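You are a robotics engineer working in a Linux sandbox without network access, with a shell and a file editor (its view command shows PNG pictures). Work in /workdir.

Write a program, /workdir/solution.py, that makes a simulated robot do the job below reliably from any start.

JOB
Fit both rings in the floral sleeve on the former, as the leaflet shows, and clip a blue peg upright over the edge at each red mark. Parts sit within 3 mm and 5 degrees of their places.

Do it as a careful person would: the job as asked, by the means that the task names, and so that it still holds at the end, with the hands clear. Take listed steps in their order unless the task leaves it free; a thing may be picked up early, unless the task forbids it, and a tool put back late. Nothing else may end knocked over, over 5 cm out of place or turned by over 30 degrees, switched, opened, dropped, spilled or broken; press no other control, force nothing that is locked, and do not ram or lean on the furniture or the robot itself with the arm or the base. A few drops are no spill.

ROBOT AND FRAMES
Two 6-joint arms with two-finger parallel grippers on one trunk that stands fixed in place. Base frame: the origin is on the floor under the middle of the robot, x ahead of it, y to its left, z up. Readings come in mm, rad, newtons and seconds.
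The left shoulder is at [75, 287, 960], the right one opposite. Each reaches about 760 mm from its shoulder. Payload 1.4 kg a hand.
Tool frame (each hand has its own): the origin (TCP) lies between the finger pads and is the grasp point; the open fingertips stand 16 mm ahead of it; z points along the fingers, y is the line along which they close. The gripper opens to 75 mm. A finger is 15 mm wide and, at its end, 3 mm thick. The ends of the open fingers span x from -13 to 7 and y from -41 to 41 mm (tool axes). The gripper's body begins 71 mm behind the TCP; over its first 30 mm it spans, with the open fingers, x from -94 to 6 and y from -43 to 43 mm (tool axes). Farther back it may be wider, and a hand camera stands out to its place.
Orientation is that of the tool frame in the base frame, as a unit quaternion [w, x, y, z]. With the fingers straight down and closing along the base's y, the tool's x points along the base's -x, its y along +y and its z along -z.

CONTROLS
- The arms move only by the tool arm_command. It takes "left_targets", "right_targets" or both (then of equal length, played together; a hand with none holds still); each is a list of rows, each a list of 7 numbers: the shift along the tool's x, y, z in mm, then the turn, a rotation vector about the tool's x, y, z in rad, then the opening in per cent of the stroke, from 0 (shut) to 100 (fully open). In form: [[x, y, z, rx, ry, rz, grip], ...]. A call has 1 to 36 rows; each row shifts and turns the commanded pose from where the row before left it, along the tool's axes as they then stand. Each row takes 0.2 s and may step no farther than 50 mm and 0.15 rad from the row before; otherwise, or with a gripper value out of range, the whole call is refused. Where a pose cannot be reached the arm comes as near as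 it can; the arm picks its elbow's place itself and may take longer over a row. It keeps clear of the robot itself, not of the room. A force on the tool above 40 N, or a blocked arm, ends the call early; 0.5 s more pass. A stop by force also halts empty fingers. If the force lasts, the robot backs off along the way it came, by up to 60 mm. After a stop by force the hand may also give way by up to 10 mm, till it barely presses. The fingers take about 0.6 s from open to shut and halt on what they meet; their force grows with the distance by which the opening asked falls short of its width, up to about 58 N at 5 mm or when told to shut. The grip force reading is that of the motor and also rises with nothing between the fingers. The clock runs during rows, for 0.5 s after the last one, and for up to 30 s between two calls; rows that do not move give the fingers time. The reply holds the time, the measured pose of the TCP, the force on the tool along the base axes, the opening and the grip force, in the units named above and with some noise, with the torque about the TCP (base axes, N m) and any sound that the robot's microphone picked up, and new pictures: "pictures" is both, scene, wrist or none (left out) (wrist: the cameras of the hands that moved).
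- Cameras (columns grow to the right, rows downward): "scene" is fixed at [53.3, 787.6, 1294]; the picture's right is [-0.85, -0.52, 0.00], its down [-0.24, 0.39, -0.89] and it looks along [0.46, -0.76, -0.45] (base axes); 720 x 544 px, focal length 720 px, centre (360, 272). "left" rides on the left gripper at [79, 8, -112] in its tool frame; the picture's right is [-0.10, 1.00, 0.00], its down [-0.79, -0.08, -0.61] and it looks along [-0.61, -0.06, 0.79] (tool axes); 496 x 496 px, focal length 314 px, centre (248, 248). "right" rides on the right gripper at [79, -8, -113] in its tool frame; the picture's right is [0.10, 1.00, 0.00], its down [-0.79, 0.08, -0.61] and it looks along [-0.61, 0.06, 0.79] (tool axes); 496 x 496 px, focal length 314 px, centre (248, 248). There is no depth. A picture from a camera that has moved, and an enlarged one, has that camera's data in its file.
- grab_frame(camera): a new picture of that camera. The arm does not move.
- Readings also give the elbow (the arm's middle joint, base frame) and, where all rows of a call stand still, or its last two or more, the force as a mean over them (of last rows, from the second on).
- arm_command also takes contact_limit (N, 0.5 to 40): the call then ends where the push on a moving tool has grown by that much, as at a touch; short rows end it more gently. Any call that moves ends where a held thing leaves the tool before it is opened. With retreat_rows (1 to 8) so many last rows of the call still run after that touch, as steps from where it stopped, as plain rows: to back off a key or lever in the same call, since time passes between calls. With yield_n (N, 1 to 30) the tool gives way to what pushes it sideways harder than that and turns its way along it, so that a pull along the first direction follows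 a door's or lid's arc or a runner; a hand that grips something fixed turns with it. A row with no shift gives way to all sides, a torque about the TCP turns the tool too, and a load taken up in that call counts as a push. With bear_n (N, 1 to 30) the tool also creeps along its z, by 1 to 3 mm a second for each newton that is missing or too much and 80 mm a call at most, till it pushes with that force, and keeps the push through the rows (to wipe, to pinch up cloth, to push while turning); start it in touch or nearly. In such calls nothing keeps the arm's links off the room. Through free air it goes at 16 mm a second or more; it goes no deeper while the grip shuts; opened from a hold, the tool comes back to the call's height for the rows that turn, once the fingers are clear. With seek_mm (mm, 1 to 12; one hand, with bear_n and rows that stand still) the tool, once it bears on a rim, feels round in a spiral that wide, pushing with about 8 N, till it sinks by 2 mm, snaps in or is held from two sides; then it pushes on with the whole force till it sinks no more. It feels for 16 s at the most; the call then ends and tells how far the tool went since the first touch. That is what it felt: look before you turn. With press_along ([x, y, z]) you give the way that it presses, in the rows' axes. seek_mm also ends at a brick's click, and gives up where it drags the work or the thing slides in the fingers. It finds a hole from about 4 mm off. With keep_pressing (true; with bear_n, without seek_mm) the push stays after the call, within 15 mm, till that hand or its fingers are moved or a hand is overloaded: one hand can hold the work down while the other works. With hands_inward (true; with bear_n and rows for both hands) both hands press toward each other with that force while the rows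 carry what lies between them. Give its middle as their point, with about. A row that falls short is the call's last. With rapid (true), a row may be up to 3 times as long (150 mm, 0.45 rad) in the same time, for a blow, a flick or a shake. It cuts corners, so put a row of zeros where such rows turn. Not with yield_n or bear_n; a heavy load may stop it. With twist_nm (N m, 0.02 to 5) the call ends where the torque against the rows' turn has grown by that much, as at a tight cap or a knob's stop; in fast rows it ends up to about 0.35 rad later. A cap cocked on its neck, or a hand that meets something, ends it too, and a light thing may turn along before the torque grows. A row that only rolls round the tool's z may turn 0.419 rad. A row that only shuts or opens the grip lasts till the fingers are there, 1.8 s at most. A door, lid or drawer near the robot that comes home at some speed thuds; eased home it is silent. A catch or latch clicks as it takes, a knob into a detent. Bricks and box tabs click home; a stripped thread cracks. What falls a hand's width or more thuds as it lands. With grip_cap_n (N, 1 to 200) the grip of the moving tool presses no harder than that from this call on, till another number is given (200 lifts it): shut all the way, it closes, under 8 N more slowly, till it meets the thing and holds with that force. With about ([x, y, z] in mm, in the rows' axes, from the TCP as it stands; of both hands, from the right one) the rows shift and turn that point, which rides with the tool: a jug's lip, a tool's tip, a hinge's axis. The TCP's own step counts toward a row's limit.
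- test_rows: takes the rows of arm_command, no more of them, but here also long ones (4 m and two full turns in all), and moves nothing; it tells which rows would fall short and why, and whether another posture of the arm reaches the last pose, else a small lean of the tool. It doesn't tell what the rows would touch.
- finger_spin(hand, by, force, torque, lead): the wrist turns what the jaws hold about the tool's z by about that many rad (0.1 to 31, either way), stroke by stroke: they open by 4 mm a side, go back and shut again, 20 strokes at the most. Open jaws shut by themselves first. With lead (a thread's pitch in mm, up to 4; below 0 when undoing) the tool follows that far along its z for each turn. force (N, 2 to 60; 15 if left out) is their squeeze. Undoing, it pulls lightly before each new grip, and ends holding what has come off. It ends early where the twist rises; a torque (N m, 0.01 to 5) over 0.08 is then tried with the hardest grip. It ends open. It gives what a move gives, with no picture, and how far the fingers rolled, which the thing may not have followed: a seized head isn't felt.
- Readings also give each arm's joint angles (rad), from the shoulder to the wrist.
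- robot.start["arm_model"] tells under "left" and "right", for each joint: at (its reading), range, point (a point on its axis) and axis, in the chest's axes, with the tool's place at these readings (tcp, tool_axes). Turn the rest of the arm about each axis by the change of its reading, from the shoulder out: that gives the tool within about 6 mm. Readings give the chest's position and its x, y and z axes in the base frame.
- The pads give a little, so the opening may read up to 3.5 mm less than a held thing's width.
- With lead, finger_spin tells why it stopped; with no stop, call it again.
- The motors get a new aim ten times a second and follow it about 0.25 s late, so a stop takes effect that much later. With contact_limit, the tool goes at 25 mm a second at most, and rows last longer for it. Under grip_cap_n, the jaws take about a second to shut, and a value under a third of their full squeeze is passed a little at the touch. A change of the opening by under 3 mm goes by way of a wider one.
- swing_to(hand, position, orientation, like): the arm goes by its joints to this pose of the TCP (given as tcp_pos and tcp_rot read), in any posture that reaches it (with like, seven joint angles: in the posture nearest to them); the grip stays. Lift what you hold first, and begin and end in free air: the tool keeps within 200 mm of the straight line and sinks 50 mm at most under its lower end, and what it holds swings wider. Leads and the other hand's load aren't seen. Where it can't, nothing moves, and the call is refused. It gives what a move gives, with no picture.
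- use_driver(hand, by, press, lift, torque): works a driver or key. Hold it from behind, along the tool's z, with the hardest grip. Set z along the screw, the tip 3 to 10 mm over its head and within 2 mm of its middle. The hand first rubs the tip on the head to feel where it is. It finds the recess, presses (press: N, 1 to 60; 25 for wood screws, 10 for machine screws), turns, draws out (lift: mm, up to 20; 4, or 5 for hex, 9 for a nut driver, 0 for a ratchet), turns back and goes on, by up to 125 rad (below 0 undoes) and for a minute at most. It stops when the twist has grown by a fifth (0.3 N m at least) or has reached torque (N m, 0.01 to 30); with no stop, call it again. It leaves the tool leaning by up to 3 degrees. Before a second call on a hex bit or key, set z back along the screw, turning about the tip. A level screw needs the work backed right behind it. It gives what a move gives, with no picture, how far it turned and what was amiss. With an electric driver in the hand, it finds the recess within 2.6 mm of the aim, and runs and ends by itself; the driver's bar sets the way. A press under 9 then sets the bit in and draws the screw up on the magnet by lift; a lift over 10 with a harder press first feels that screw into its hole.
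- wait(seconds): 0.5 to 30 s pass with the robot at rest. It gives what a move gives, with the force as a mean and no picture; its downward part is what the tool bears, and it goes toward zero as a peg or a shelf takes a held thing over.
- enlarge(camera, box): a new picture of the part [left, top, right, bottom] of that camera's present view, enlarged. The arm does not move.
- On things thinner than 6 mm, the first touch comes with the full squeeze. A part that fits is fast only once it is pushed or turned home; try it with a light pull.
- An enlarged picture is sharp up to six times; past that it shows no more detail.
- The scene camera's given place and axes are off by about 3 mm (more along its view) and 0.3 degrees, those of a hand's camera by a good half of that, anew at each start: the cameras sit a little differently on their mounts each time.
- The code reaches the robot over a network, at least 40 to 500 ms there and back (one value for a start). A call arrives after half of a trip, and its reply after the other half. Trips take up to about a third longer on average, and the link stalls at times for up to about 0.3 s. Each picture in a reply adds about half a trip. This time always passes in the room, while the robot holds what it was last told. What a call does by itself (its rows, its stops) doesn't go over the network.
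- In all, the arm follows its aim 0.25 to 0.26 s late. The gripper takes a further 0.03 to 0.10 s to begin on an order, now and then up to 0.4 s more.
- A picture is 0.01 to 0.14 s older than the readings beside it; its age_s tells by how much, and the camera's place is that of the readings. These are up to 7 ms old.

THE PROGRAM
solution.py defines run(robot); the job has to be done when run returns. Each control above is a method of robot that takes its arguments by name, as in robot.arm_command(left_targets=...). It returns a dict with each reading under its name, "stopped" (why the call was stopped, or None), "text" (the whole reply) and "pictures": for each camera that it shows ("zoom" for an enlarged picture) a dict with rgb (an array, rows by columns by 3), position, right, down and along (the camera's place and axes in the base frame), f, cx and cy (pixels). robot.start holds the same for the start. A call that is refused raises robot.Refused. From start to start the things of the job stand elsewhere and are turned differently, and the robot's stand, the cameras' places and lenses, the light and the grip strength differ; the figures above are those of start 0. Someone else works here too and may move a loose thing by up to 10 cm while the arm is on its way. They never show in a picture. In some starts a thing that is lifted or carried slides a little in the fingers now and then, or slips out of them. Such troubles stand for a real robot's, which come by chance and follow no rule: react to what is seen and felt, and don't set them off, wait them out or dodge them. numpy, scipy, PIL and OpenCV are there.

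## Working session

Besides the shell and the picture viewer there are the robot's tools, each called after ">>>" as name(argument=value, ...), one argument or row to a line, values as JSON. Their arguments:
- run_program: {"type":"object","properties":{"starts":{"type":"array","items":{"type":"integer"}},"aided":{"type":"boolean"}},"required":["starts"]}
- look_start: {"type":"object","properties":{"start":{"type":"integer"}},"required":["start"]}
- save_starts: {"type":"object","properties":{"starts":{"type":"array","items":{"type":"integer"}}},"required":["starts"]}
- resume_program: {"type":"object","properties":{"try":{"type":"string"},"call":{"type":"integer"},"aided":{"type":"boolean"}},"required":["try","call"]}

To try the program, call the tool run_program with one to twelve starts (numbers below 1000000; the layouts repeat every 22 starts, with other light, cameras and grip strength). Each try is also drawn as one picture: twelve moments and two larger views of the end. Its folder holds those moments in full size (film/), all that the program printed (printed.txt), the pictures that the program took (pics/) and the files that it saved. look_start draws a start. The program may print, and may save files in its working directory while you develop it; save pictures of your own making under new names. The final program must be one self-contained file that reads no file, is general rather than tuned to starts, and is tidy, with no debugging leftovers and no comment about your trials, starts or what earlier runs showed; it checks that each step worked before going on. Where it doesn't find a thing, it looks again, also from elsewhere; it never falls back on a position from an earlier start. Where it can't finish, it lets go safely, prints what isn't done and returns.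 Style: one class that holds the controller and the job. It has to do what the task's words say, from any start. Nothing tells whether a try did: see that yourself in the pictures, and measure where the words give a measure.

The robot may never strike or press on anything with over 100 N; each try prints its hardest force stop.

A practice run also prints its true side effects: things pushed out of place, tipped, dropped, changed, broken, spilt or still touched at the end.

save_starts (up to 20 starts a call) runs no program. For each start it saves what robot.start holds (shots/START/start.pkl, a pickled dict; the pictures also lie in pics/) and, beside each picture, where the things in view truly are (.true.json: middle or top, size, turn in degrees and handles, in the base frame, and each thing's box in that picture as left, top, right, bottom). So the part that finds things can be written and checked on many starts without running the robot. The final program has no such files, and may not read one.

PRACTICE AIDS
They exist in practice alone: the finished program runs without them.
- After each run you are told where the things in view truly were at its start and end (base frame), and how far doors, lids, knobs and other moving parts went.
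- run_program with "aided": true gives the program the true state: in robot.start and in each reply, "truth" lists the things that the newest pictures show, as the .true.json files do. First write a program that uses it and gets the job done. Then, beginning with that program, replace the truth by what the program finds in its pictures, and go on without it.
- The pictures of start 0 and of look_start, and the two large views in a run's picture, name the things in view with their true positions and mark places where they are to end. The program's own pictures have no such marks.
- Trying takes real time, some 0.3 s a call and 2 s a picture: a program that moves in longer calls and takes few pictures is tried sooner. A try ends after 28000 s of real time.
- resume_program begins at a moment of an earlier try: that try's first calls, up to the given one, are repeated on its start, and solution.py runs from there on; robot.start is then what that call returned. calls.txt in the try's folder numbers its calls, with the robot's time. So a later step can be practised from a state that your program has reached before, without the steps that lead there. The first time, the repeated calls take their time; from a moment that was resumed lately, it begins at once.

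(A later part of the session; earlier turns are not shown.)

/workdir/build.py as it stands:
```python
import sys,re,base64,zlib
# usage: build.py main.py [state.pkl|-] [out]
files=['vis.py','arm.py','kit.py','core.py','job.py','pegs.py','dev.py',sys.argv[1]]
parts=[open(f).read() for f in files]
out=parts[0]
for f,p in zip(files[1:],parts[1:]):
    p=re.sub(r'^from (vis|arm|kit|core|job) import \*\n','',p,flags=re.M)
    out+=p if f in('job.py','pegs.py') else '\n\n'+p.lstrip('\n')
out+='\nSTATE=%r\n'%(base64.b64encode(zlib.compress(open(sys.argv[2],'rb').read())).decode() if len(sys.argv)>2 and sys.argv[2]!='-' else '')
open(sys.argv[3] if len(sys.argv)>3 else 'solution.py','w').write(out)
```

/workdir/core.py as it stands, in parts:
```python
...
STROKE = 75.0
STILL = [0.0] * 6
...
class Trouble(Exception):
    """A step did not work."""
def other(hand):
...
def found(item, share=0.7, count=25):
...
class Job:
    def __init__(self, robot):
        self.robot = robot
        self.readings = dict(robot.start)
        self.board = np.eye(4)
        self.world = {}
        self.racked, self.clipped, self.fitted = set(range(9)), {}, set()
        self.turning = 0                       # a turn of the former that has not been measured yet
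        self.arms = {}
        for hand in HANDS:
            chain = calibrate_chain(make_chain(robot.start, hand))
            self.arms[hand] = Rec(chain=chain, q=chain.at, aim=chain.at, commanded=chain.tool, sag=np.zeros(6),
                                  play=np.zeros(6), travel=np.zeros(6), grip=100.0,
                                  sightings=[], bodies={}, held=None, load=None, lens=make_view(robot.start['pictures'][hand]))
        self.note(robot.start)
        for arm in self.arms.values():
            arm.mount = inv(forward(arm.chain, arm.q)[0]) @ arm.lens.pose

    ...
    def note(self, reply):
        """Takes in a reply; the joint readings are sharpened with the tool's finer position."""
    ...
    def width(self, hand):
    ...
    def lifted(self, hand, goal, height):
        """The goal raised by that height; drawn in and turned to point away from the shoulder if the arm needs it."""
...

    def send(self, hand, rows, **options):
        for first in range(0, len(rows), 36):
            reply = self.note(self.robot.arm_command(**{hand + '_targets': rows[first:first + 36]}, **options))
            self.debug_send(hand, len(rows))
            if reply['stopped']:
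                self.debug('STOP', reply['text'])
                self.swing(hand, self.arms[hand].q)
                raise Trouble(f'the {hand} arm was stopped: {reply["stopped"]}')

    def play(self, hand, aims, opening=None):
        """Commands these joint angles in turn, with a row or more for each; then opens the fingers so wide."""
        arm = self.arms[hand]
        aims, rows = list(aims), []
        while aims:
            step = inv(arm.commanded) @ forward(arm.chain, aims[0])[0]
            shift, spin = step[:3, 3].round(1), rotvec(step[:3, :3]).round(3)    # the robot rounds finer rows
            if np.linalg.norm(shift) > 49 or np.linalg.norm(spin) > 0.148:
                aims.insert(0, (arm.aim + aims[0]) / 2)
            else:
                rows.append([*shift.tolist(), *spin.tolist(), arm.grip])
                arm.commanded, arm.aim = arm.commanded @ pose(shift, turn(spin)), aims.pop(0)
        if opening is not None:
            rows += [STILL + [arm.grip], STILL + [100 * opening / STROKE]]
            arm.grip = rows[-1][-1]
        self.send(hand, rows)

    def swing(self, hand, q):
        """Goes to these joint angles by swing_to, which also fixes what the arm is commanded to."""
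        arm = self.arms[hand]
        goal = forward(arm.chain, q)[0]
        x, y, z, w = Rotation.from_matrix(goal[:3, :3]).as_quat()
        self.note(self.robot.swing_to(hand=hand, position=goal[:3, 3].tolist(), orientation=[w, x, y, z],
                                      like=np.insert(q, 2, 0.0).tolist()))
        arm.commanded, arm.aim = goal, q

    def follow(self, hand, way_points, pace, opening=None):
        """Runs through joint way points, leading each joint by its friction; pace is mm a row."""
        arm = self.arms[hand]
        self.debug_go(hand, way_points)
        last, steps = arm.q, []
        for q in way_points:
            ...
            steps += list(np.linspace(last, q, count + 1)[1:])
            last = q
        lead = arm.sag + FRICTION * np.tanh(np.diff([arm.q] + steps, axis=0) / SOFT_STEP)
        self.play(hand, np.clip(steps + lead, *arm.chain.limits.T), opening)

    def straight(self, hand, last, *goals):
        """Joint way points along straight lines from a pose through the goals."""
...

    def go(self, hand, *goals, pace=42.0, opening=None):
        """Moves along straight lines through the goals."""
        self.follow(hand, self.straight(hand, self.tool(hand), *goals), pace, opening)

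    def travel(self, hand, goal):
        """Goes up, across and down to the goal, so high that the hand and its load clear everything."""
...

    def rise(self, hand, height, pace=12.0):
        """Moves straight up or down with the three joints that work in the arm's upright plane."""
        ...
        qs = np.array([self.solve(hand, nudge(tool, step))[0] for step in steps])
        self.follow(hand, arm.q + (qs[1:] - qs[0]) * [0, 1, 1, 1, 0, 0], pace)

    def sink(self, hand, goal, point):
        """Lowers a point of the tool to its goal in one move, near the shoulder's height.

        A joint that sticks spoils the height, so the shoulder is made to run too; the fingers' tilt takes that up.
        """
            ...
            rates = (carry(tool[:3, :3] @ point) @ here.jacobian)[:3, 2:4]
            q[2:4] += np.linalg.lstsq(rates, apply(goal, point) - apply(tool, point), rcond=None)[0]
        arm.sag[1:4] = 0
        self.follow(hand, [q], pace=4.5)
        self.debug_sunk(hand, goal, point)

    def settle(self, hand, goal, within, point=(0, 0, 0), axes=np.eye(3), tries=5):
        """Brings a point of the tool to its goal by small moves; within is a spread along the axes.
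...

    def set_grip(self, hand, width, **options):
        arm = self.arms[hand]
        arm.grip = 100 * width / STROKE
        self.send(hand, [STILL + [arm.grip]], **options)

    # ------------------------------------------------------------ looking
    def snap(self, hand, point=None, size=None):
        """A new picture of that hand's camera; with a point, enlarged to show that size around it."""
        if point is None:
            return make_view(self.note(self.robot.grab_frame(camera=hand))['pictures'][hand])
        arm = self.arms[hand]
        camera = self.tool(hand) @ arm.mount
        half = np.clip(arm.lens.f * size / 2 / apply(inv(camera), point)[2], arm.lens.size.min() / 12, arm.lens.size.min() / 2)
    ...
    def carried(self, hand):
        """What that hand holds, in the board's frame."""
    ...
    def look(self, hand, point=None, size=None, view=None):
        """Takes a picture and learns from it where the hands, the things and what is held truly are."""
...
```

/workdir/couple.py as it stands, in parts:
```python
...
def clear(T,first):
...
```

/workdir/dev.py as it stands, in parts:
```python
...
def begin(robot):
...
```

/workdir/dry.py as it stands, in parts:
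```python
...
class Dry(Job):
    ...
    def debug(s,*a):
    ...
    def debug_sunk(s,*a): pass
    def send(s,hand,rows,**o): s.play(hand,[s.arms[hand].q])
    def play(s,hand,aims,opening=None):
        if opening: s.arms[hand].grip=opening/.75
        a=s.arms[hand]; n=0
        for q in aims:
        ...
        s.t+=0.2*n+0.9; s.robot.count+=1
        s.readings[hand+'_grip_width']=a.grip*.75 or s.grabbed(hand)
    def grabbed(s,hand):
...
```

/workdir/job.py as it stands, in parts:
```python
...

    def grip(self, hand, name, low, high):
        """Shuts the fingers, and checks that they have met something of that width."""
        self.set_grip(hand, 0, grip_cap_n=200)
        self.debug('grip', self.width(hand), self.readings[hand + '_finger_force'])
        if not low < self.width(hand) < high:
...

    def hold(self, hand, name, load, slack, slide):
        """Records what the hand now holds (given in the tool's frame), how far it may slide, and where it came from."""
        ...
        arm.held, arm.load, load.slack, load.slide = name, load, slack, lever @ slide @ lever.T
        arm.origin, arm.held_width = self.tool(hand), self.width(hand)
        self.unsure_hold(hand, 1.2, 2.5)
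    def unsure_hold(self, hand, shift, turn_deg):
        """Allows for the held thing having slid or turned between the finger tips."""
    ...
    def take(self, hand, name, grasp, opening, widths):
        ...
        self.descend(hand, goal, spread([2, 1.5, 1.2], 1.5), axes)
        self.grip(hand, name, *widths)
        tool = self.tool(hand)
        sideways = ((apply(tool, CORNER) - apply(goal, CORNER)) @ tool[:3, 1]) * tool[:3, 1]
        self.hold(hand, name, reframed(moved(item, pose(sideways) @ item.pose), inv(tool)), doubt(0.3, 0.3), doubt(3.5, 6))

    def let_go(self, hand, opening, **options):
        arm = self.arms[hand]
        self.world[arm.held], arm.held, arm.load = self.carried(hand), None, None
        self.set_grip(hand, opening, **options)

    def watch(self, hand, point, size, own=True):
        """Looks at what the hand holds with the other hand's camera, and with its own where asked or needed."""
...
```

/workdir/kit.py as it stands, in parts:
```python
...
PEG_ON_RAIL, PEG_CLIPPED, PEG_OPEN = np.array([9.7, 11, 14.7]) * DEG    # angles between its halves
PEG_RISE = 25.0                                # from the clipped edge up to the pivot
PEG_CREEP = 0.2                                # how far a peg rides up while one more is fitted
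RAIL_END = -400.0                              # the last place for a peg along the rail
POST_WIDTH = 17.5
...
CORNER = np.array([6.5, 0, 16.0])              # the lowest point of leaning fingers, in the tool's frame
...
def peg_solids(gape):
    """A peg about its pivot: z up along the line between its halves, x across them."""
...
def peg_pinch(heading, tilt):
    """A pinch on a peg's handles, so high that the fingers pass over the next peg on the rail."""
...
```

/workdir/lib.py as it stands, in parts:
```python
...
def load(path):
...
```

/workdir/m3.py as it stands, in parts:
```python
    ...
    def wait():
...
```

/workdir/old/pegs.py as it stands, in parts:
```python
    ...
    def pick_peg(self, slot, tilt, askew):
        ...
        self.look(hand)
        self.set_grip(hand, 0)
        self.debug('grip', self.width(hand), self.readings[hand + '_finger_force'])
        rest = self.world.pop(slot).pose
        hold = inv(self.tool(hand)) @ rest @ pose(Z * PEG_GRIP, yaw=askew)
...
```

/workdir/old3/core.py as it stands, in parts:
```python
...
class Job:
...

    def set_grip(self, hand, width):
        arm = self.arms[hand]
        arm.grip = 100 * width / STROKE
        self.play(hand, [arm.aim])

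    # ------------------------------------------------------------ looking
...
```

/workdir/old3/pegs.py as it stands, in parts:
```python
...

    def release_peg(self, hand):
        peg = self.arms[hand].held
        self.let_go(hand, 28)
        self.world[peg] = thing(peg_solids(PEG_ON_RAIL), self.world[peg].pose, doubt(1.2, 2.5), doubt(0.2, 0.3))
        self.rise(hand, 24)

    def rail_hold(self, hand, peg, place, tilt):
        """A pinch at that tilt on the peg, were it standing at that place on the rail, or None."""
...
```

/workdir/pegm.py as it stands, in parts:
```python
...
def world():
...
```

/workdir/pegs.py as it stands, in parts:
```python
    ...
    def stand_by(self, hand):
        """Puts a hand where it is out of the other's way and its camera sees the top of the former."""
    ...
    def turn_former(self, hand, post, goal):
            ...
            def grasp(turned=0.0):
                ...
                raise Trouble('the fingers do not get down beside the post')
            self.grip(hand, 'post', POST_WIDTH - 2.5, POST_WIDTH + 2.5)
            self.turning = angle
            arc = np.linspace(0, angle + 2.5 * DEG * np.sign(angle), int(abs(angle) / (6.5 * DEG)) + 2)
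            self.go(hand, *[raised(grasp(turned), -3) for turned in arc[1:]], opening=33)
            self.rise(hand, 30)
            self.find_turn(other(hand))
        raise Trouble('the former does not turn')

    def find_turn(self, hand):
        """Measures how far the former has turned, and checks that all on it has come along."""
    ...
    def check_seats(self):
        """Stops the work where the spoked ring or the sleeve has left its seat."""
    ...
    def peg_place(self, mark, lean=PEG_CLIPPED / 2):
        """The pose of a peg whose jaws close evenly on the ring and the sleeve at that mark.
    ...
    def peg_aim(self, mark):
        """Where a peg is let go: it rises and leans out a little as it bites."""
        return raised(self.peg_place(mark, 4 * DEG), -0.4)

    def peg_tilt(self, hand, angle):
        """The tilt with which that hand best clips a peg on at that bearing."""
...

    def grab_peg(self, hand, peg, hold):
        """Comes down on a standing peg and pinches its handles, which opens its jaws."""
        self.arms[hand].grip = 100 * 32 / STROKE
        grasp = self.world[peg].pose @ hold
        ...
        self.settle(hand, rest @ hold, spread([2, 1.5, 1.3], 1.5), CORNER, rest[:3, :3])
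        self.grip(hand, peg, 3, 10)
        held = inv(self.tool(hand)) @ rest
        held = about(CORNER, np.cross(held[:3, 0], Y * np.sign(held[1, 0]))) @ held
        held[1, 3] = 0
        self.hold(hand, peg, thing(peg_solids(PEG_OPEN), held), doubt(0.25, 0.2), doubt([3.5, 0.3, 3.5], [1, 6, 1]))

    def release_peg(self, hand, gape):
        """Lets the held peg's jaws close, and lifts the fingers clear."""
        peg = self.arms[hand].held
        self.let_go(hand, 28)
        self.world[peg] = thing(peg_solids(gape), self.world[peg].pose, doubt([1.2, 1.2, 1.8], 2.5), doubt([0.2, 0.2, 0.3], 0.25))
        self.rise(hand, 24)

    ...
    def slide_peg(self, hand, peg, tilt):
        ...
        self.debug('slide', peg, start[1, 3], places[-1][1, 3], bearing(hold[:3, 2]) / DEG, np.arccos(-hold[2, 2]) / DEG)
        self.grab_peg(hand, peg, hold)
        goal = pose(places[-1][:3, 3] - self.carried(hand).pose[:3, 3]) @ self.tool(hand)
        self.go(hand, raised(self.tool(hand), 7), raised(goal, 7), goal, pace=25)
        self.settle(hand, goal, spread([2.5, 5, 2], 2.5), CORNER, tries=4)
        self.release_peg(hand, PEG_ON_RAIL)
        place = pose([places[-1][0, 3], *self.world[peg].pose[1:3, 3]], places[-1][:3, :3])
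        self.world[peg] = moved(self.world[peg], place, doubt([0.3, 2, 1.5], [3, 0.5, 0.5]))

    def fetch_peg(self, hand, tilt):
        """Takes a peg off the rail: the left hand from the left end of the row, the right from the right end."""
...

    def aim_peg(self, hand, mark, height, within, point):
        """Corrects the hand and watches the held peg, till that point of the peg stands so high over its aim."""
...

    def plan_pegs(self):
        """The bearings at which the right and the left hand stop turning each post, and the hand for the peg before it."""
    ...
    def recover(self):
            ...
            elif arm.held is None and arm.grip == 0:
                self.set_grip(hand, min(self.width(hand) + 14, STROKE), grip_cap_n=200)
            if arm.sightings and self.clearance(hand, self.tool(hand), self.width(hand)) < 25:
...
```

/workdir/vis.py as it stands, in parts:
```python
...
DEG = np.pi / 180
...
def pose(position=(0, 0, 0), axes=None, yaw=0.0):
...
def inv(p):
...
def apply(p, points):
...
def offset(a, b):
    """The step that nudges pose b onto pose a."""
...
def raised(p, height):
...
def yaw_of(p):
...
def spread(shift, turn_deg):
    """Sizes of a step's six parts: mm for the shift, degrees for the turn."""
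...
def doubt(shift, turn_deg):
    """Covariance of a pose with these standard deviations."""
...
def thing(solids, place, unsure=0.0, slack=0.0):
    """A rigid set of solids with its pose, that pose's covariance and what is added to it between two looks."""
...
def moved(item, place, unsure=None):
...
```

```bash
cd /workdir && mkdir -p old7 && cp vis.py arm.py kit.py core.py job.py pegs.py dev.py dry.py old7/ && python3 - <<'EOF'
import re
def sub(f,a,b):
    s=open(f).read(); assert s.count(a)==1,(f,a,s.count(a)); open(f,'w').write(s.replace(a,b))
# ---- core
sub('core.py',"""        self.turning = 0                       # a turn of the former that has not been measured yet
""","""        self.turning = 0                       # a turn of the former that has not been measured yet
        self.rested = True                     # whether the readings are those of arms that have come to rest
""")
sub('core.py',"play=np.zeros(6), travel=np.zeros(6), grip=100.0,","play=np.zeros(6), travel=np.zeros(6), overshoot=1.0, grip=100.0,")
sub('core.py',"""    def send(self, hand, rows, **options):
        for first in range(0, len(rows), 36):
            reply = self.note(self.robot.arm_command(**{hand + '_targets': rows[first:first + 36]}, **options))
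""","""    def send(self, hand, rows):
        for first in range(0, len(rows), 36):
            reply = self.note(self.robot.arm_command(**{hand + '_targets': rows[first:first + 36]}))
            self.rested = False
""")
sub('core.py','''    def play(self, hand, aims, opening=None):
        """Commands these joint angles in turn, with a row or more for each; then opens the fingers so wide."""
        arm = self.arms[hand]
        aims, rows = list(aims), []
''','''    def play(self, hand, aims, shut=False, pause=0, opening=None):
        """Commands these joint angles in turn, with a row or more for each.

        In the same call the fingers may shut first, and open so wide after a pause of so many rows.
        """
        arm = self.arms[hand]
        aims, rows = list(aims), []
        if shut:
            arm.grip = 0
            rows.append(STILL + [0])
''')
sub('core.py',"""        if opening is not None:
            rows += [STILL + [arm.grip], STILL + [100 * opening / STROKE]]
            arm.grip = rows[-1][-1]
        self.send(hand, rows)
""","""        rows += [STILL + [arm.grip]] * pause
        if opening is not None:
            rows.append(STILL + [100 * opening / STROKE])
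        self.send(hand, rows)
        arm.grip = rows[-1][-1]
""")
sub('core.py',"        arm.commanded, arm.aim = goal, q\n","        arm.commanded, arm.aim, self.rested = goal, q, False\n")
sub('core.py',"def follow(self, hand, way_points, pace, opening=None):","def follow(self, hand, way_points, pace, **fingers):")
sub('core.py',"*arm.chain.limits.T), opening)","*arm.chain.limits.T), **fingers)")
sub('core.py',"def go(self, hand, *goals, pace=42.0, opening=None):","def go(self, hand, *goals, pace=42.0, **fingers):")
sub('core.py',"self.tool(hand), *goals), pace, opening)","self.tool(hand), *goals), pace, **fingers)")
sub('core.py',"def rise(self, hand, height, pace=12.0):","def rise(self, hand, height, pace=12.0, **fingers):")
sub('core.py',"* [0, 1, 1, 1, 0, 0], pace)","* [0, 1, 1, 1, 0, 0], pace, **fingers)")
sub('core.py','''        """Lowers a point of the tool to its goal in one move, near the shoulder's height.
''','''        """Lowers a point of the tool to its goal in one move, near the shoulder's height, and returns how far off it ends.
''')
sub('core.py',"""            q[2:4] += np.linalg.lstsq(rates, apply(goal, point) - apply(tool, point), rcond=None)[0]
        arm.sag[1:4] = 0
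        self.follow(hand, [q], pace=4.5)
        self.debug_sunk(hand, goal, point)
""","""            q[2:4] += np.linalg.lstsq(rates, apply(goal, point) + Z * arm.overshoot - apply(tool, point), rcond=None)[0]
        arm.sag[1:4] = 0
        self.follow(hand, [q], pace=4.5, pause=2)
        self.debug_sunk(hand, goal, point)
        error = apply(self.tool(hand), point) - apply(goal, point)
        arm.overshoot = np.clip(arm.overshoot - 0.35 * np.clip(error[2], -3, 3), -3, 4)
        return error
""")
sub('core.py',"""    def set_grip(self, hand, width, **options):
        arm = self.arms[hand]
        arm.grip = 100 * width / STROKE
        self.send(hand, [STILL + [arm.grip]], **options)
""","""    def set_grip(self, hand, width):
        arm = self.arms[hand]
        arm.grip = 100 * width / STROKE
        self.send(hand, [STILL + [arm.grip]])
""")
sub('core.py','''with a point, enlarged to show that size around it."""
''','''with a point, enlarged to show that size around it."""
        if not self.rested:
            self.note(self.robot.wait(seconds=0.5))
            self.rested = True
''')
# ---- job
sub('job.py','''    def grip(self, hand, name, low, high):
        """Shuts the fingers, and checks that they have met something of that width."""
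        self.set_grip(hand, 0, grip_cap_n=200)
''','''    def check_grip(self, hand, name, low, high):
        """Checks that the shut fingers have met something of that width."""
''')
sub('job.py',"    def hold(self, hand, name, load, slack, slide):","    def hold(self, hand, name, load, slack, slide, origin):")
sub('job.py',"arm.origin, arm.held_width = self.tool(hand), self.width(hand)","arm.origin, arm.held_width = origin, self.width(hand)")
sub('job.py',"""        self.grip(hand, name, *widths)
""","""        self.set_grip(hand, 0)
        self.check_grip(hand, name, *widths)
""")
sub('job.py',"inv(tool)), doubt(0.3, 0.3), doubt(3.5, 6))","inv(tool)), doubt(0.3, 0.3), doubt(3.5, 6), tool)")
sub('job.py',"def let_go(self, hand, opening, **options):","def let_go(self, hand, opening):")
sub('job.py',"self.set_grip(hand, opening, **options)","self.set_grip(hand, opening)")
# ---- pegs
sub('pegs.py',"STROKE), grip_cap_n=200)","STROKE))")
sub('pegs.py',"""            self.grip(hand, 'post', POST_WIDTH - 2.5, POST_WIDTH + 2.5)
            self.turning = angle
            arc = np.linspace(0, angle + 2.5 * DEG * np.sign(angle), int(abs(angle) / (6.5 * DEG)) + 2)
            self.go(hand, *[raised(grasp(turned), -3) for turned in arc[1:]], opening=33)
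""","""            arc = np.linspace(0, angle + 2.5 * DEG * np.sign(angle), int(abs(angle) / (6.5 * DEG)) + 2)
            way_points = self.straight(hand, self.tool(hand), *[raised(grasp(turned), -3) for turned in arc[1:]])
            self.set_grip(hand, 0)
            self.check_grip(hand, 'post', POST_WIDTH - 2.5, POST_WIDTH + 2.5)
            self.turning = angle
            self.follow(hand, way_points, 42, pause=1, opening=33)
""")
sub('pegs.py',"return raised(self.peg_place(mark, 4 * DEG), -0.4)","return raised(self.peg_place(mark, 4 * DEG), 0.2)")
sub('pegs.py','"""Where a peg is let go: it rises and leans out a little as it bites."""','"""Where a peg is let go: it leans out a little as it bites."""')
sub('pegs.py','''    def grab_peg(self, hand, peg, hold):
        """Comes down on a standing peg and pinches its handles, which opens its jaws."""
''','''    def straddle_peg(self, hand, peg, hold):
        """Looks at a standing peg, and brings the open fingers down beside its handles."""
''')
sub('pegs.py','''        self.grip(hand, peg, 3, 10)
        held = inv(self.tool(hand)) @ rest
''','''
    def lift_peg(self, hand, peg, hold, height):
        """Pinches a standing peg's handles, which opens its jaws, and lifts it by that height."""
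        self.straddle_peg(hand, peg, hold)
        tool = self.tool(hand)
        self.rise(hand, height, shut=True)
        self.check_grip(hand, peg, 3, 10)
        held = inv(tool) @ self.world[peg].pose
''')
sub('pegs.py',"doubt([3.5, 0.3, 3.5], [1, 6, 1]))","doubt([3.5, 0.3, 3.5], [1, 6, 1]), tool)")
sub('pegs.py','''    def release_peg(self, hand, gape):
        """Lets the held peg's jaws close, and lifts the fingers clear."""
        peg = self.arms[hand].held
        self.let_go(hand, 28)
        self.world[peg] = thing(peg_solids(gape), self.world[peg].pose, doubt([1.2, 1.2, 1.8], 2.5), doubt([0.2, 0.2, 0.3], 0.25))
''','''    def release_peg(self, hand):
        """Lets the held peg's jaws close on the edge, and lifts the fingers clear."""
        peg = self.arms[hand].held
        self.let_go(hand, 28)
        self.world[peg] = thing(peg_solids(PEG_CLIPPED), self.world[peg].pose,
                                doubt([1.2, 1.2, 1.8], 2.5), doubt([0.2, 0.2, 0.3], 0.25))
''')
sub('pegs.py',"""        self.grab_peg(hand, peg, hold)
        goal = pose(places[-1][:3, 3] - self.carried(hand).pose[:3, 3]) @ self.tool(hand)
        self.go(hand, raised(self.tool(hand), 7), raised(goal, 7), goal, pace=25)
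        self.settle(hand, goal, spread([2.5, 5, 2], 2.5), CORNER, tries=4)
        self.release_peg(hand, PEG_ON_RAIL)
        place = pose([places[-1][0, 3], *self.world[peg].pose[1:3, 3]], places[-1][:3, :3])
        self.world[peg] = moved(self.world[peg], place, doubt([0.3, 2, 1.5], [3, 0.5, 0.5]))
""","""        self.straddle_peg(hand, peg, hold)
        held = inv(self.tool(hand)) @ self.world[peg].pose
        self.go(hand, raised(self.tool(hand), 2), raised(places[-1] @ inv(held), 1), pace=25, shut=True, pause=2, opening=28)
        place = pose([places[-1][0, 3], *(self.tool(hand) @ held)[1:3, 3]], places[-1][:3, :3])
        self.debug('slid to', place[:3, 3] - places[-1][:3, 3])
        self.world[peg] = moved(self.world[peg], place, doubt([0.3, 2.5, 2], [3, 0.5, 0.5]))
        self.rise(hand, 24)
""")
sub('pegs.py',"""        self.grab_peg(hand, peg, hold)
        self.racked.remove(peg)
        self.rise(hand, 26)
""","""        self.lift_peg(hand, peg, hold, 26)
        self.racked.remove(peg)
""")
s=open('pegs.py').read()
a=s.index("    def aim_peg("); b=s.index("    def plan_pegs(")
s=s[:a]+'''    def peg_stage(self, hand, mark, height):
        """The tool's pose with the held peg so high over where it is let go."""
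        return raised(self.peg_aim(mark), height) @ inv(self.arms[hand].load.pose)

    def bring_peg(self, hand, mark, height=22):
        """Carries the held peg to a mark, and watches and corrects it till its open jaws stand just over the edge."""
        arm = self.arms[hand]
        jaws, within = -Z * 30, spread([1.2, 1.7, 4], [1.8, 1.8, 3])
        middle = self.peg_place(mark)[:3, 3] * [0.5, 0.5, 0.9]
        self.travel(hand, self.lifted(hand, self.peg_stage(hand, mark, 0), 34))
        self.unsure_hold(hand, 1.5, 2.0)
        self.watch(hand, middle, 200)
        self.go(hand, self.peg_stage(hand, mark, height), pace=8)
        for attempt in range(7):
            self.settle(hand, self.peg_stage(hand, mark, height), 0.8 * within, apply(arm.load.pose, jaws),
                        self.peg_aim(mark)[:3, :3], tries=4)
            self.watch(hand, middle, 200, own=attempt % 2 == 0)
            error = offset(inv(raised(self.peg_aim(mark), height)) @ self.carried(hand).pose @ pose(jaws), pose(jaws))
            self.debug('peg error', height, error[:3], error[3:] / DEG)
            if (np.abs(error) < within * (1 + attempt / 8)).all():
                return
        raise Trouble('a peg does not line up')

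    def seat_peg(self, hand, mark, lined_up):
        """Lowers the held peg's open jaws astride the edge; where they end amiss, lifts them a little and does it anew."""
        point, axes = apply(self.arms[hand].load.pose, -Z * 8), self.peg_aim(mark)[:3, :3]
        for attempt in range(5):
            if attempt:
                self.rise(hand, 8)
            if attempt or not lined_up:
                self.settle(hand, self.peg_stage(hand, mark, 8), spread([2.2, 1.3, 5], [1.8, 2.5, 3.5]), point, axes, tries=2)
            error = self.sink(hand, self.peg_stage(hand, mark, 0), point) @ axes
            if abs(error[0]) < 3 and np.hypot(*error[1:]) < 1.9 + 0.25 * attempt:
                return
        raise Trouble('a peg does not get down over the edge')

    def peg_sits(self, mark, shift=2.4, lean=4.0):
        """Whether the peg at that mark was last seen upright at its place."""
        peg = self.world[self.clipped[mark]]
        error = offset(inv(self.peg_place(mark)) @ peg.pose, np.eye(4))
        self.debug('peg placed', mark, error[:3], error[3:] / DEG, peg.seen, peg.share)
        return np.linalg.norm(error[:3]) < shift and np.linalg.norm(error[3:5]) < lean * DEG

    def clip_peg(self, hand, mark):
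        """Clips a peg from the rail over the edge at a mark, and sets it right where it is not."""
        arm = self.arms[hand]
        tilt = self.peg_tilt(hand, yaw_of(self.peg_place(mark))).tilt
        self.stand_by(other(hand))
        for _ in range(3):
            new = mark not in self.clipped
            if new:
                if arm.held is None:
                    self.fetch_peg(hand, tilt)
                self.bring_peg(hand, mark)
            else:
                self.lift_peg(hand, self.clipped[mark], peg_pinch(-np.pi / 2, tilt), 8)
                del self.clipped[mark]
            self.seat_peg(hand, mark, lined_up=new)
            peg = self.clipped[mark] = arm.held
            self.release_peg(hand)
            self.look(other(hand), Z * 105, 270)
            seen = found(self.world[peg], 0.55)
            self.look(hand)
            self.check_seats()
            if not seen and not found(self.world[peg], 0.55):
                raise Trouble('a peg did not stay on the edge')
            if self.peg_sits(mark):
                return

'''+s[b:]
open('pegs.py','w').write(s)
sub('kit.py',"PEG_CREEP = 0.2 ","PEG_CREEP = 0.15")
sub('dry.py',"""    def play(s,hand,aims,opening=None):
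        if opening: s.arms[hand].grip=opening/.75
""","""    def play(s,hand,aims,shut=False,pause=0,opening=None):
        w=s.grabbed(hand) if shut else None
        if shut: s.arms[hand].grip=0
        if opening: s.arms[hand].grip=opening/.75
""")
sub('dry.py',"a.grip*.75 or s.grabbed(hand)","a.grip*.75 or w or s.grabbed(hand)")
EOF
cat > mb.py <<'EOF'
def run(robot):
    j=begin(robot)
    j.run()
    if len(j.clipped)<9: return
    hand,mark='right',3; arm=j.arms[hand]
    tilt=j.peg_tilt(hand,yaw_of(j.peg_place(mark))).tilt
    try:
        for depth,side in ((0,2.5),(0,-2.5),(-3,0),(-3,2),(-3,-2),(-5,0),(-5,-2),(-5,2),(-7,0),(-9,0)):
            j.debug('##### EXP',depth,side)
            peg=j.clipped[mark]; j.lift_peg(hand,peg,peg_pinch(-np.pi/2,tilt),8); del j.clipped[mark]
            point,axes=apply(arm.load.pose,-Z*8),j.peg_aim(mark)[:3,:3]; sh=pose(axes[:,0]*side)
            j.settle(hand,sh@j.peg_stage(hand,mark,6),spread([1,1.5,5],2.5),point,axes,tries=2)
            j.debug('   reading error',j.sink(hand,sh@j.peg_stage(hand,mark,depth),point)@axes,j.readings['right_contact_force'])
            j.rested=True; j.snap('left',Z*105,270)
            j.clipped[mark]=peg; j.release_peg(hand); j.world[peg].doubt=doubt([1.5,1.5,4],2.5)
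            j.world['sleeve'].doubt=doubt([1,1,3],1)
            j.look('left',Z*105,270); j.peg_sits(mark)
    except Trouble as t: print(t)
EOF
python3 build.py m2.py && timeout 200 python3 dry.py 1 | grep -vE "^\[[0-9]*\] (fetch|turn|#####)" | cut -c1-150 | tail -22 && python3 build.py mb.py
```

```text
[338] slide 5 -291.0 -370.0 -85.0 20.0
[349] slid to [0.   1.21 0.96]
[349] NEAR right [9, 9, 8] fetch_peg slide_peg rise
[374] NEAR right [10, 10, 12] clip_peg release_peg rise
[385] NEAR right [-3, -3, -3, -3, -2, 2, 3] run attempt turn_former
[388] NEAR right [-2, 3, 11] attempt turn_former rise
[389] slide 4 -260.0 -370.0 -85.0 10.0
[400] slid to [0.   1.21 0.97]
[400] NEAR right [8, 8, 10] fetch_peg slide_peg rise
[424] NEAR right [10, 10, 12] clip_peg release_peg rise
[441] NEAR left [-3, -3, -3, -3, 0, -6, -9, -7, 1, -3, -9, -8, -9] run attempt turn_former
[444] NEAR left [-9, -8, -8] attempt turn_former rise
[446] NEAR left [27, 30, 25, 27, 21, 23, 29, 30, 30, 30, 30, 30, 30, 30, 10] lift_peg straddle_peg travel
[451] NEAR left [9, 9] lift_peg straddle_peg go
[452] NEAR left [9, 9, 10] fetch_peg lift_peg rise
[469] NEAR left [9, 9, 9] clip_peg release_peg rise
[476] slide 3 -229.0 -370.0 85.0 40.0
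[484] slid to [0.   1.19 0.99]
[484] NEAR right [9, 9, 9] fetch_peg slide_peg rise
[513] NEAR right [10, 10, 12] clip_peg release_peg rise
Done.
time 523.8000000000001 looks 108 calls 180 cpu 7.250049300000001
```

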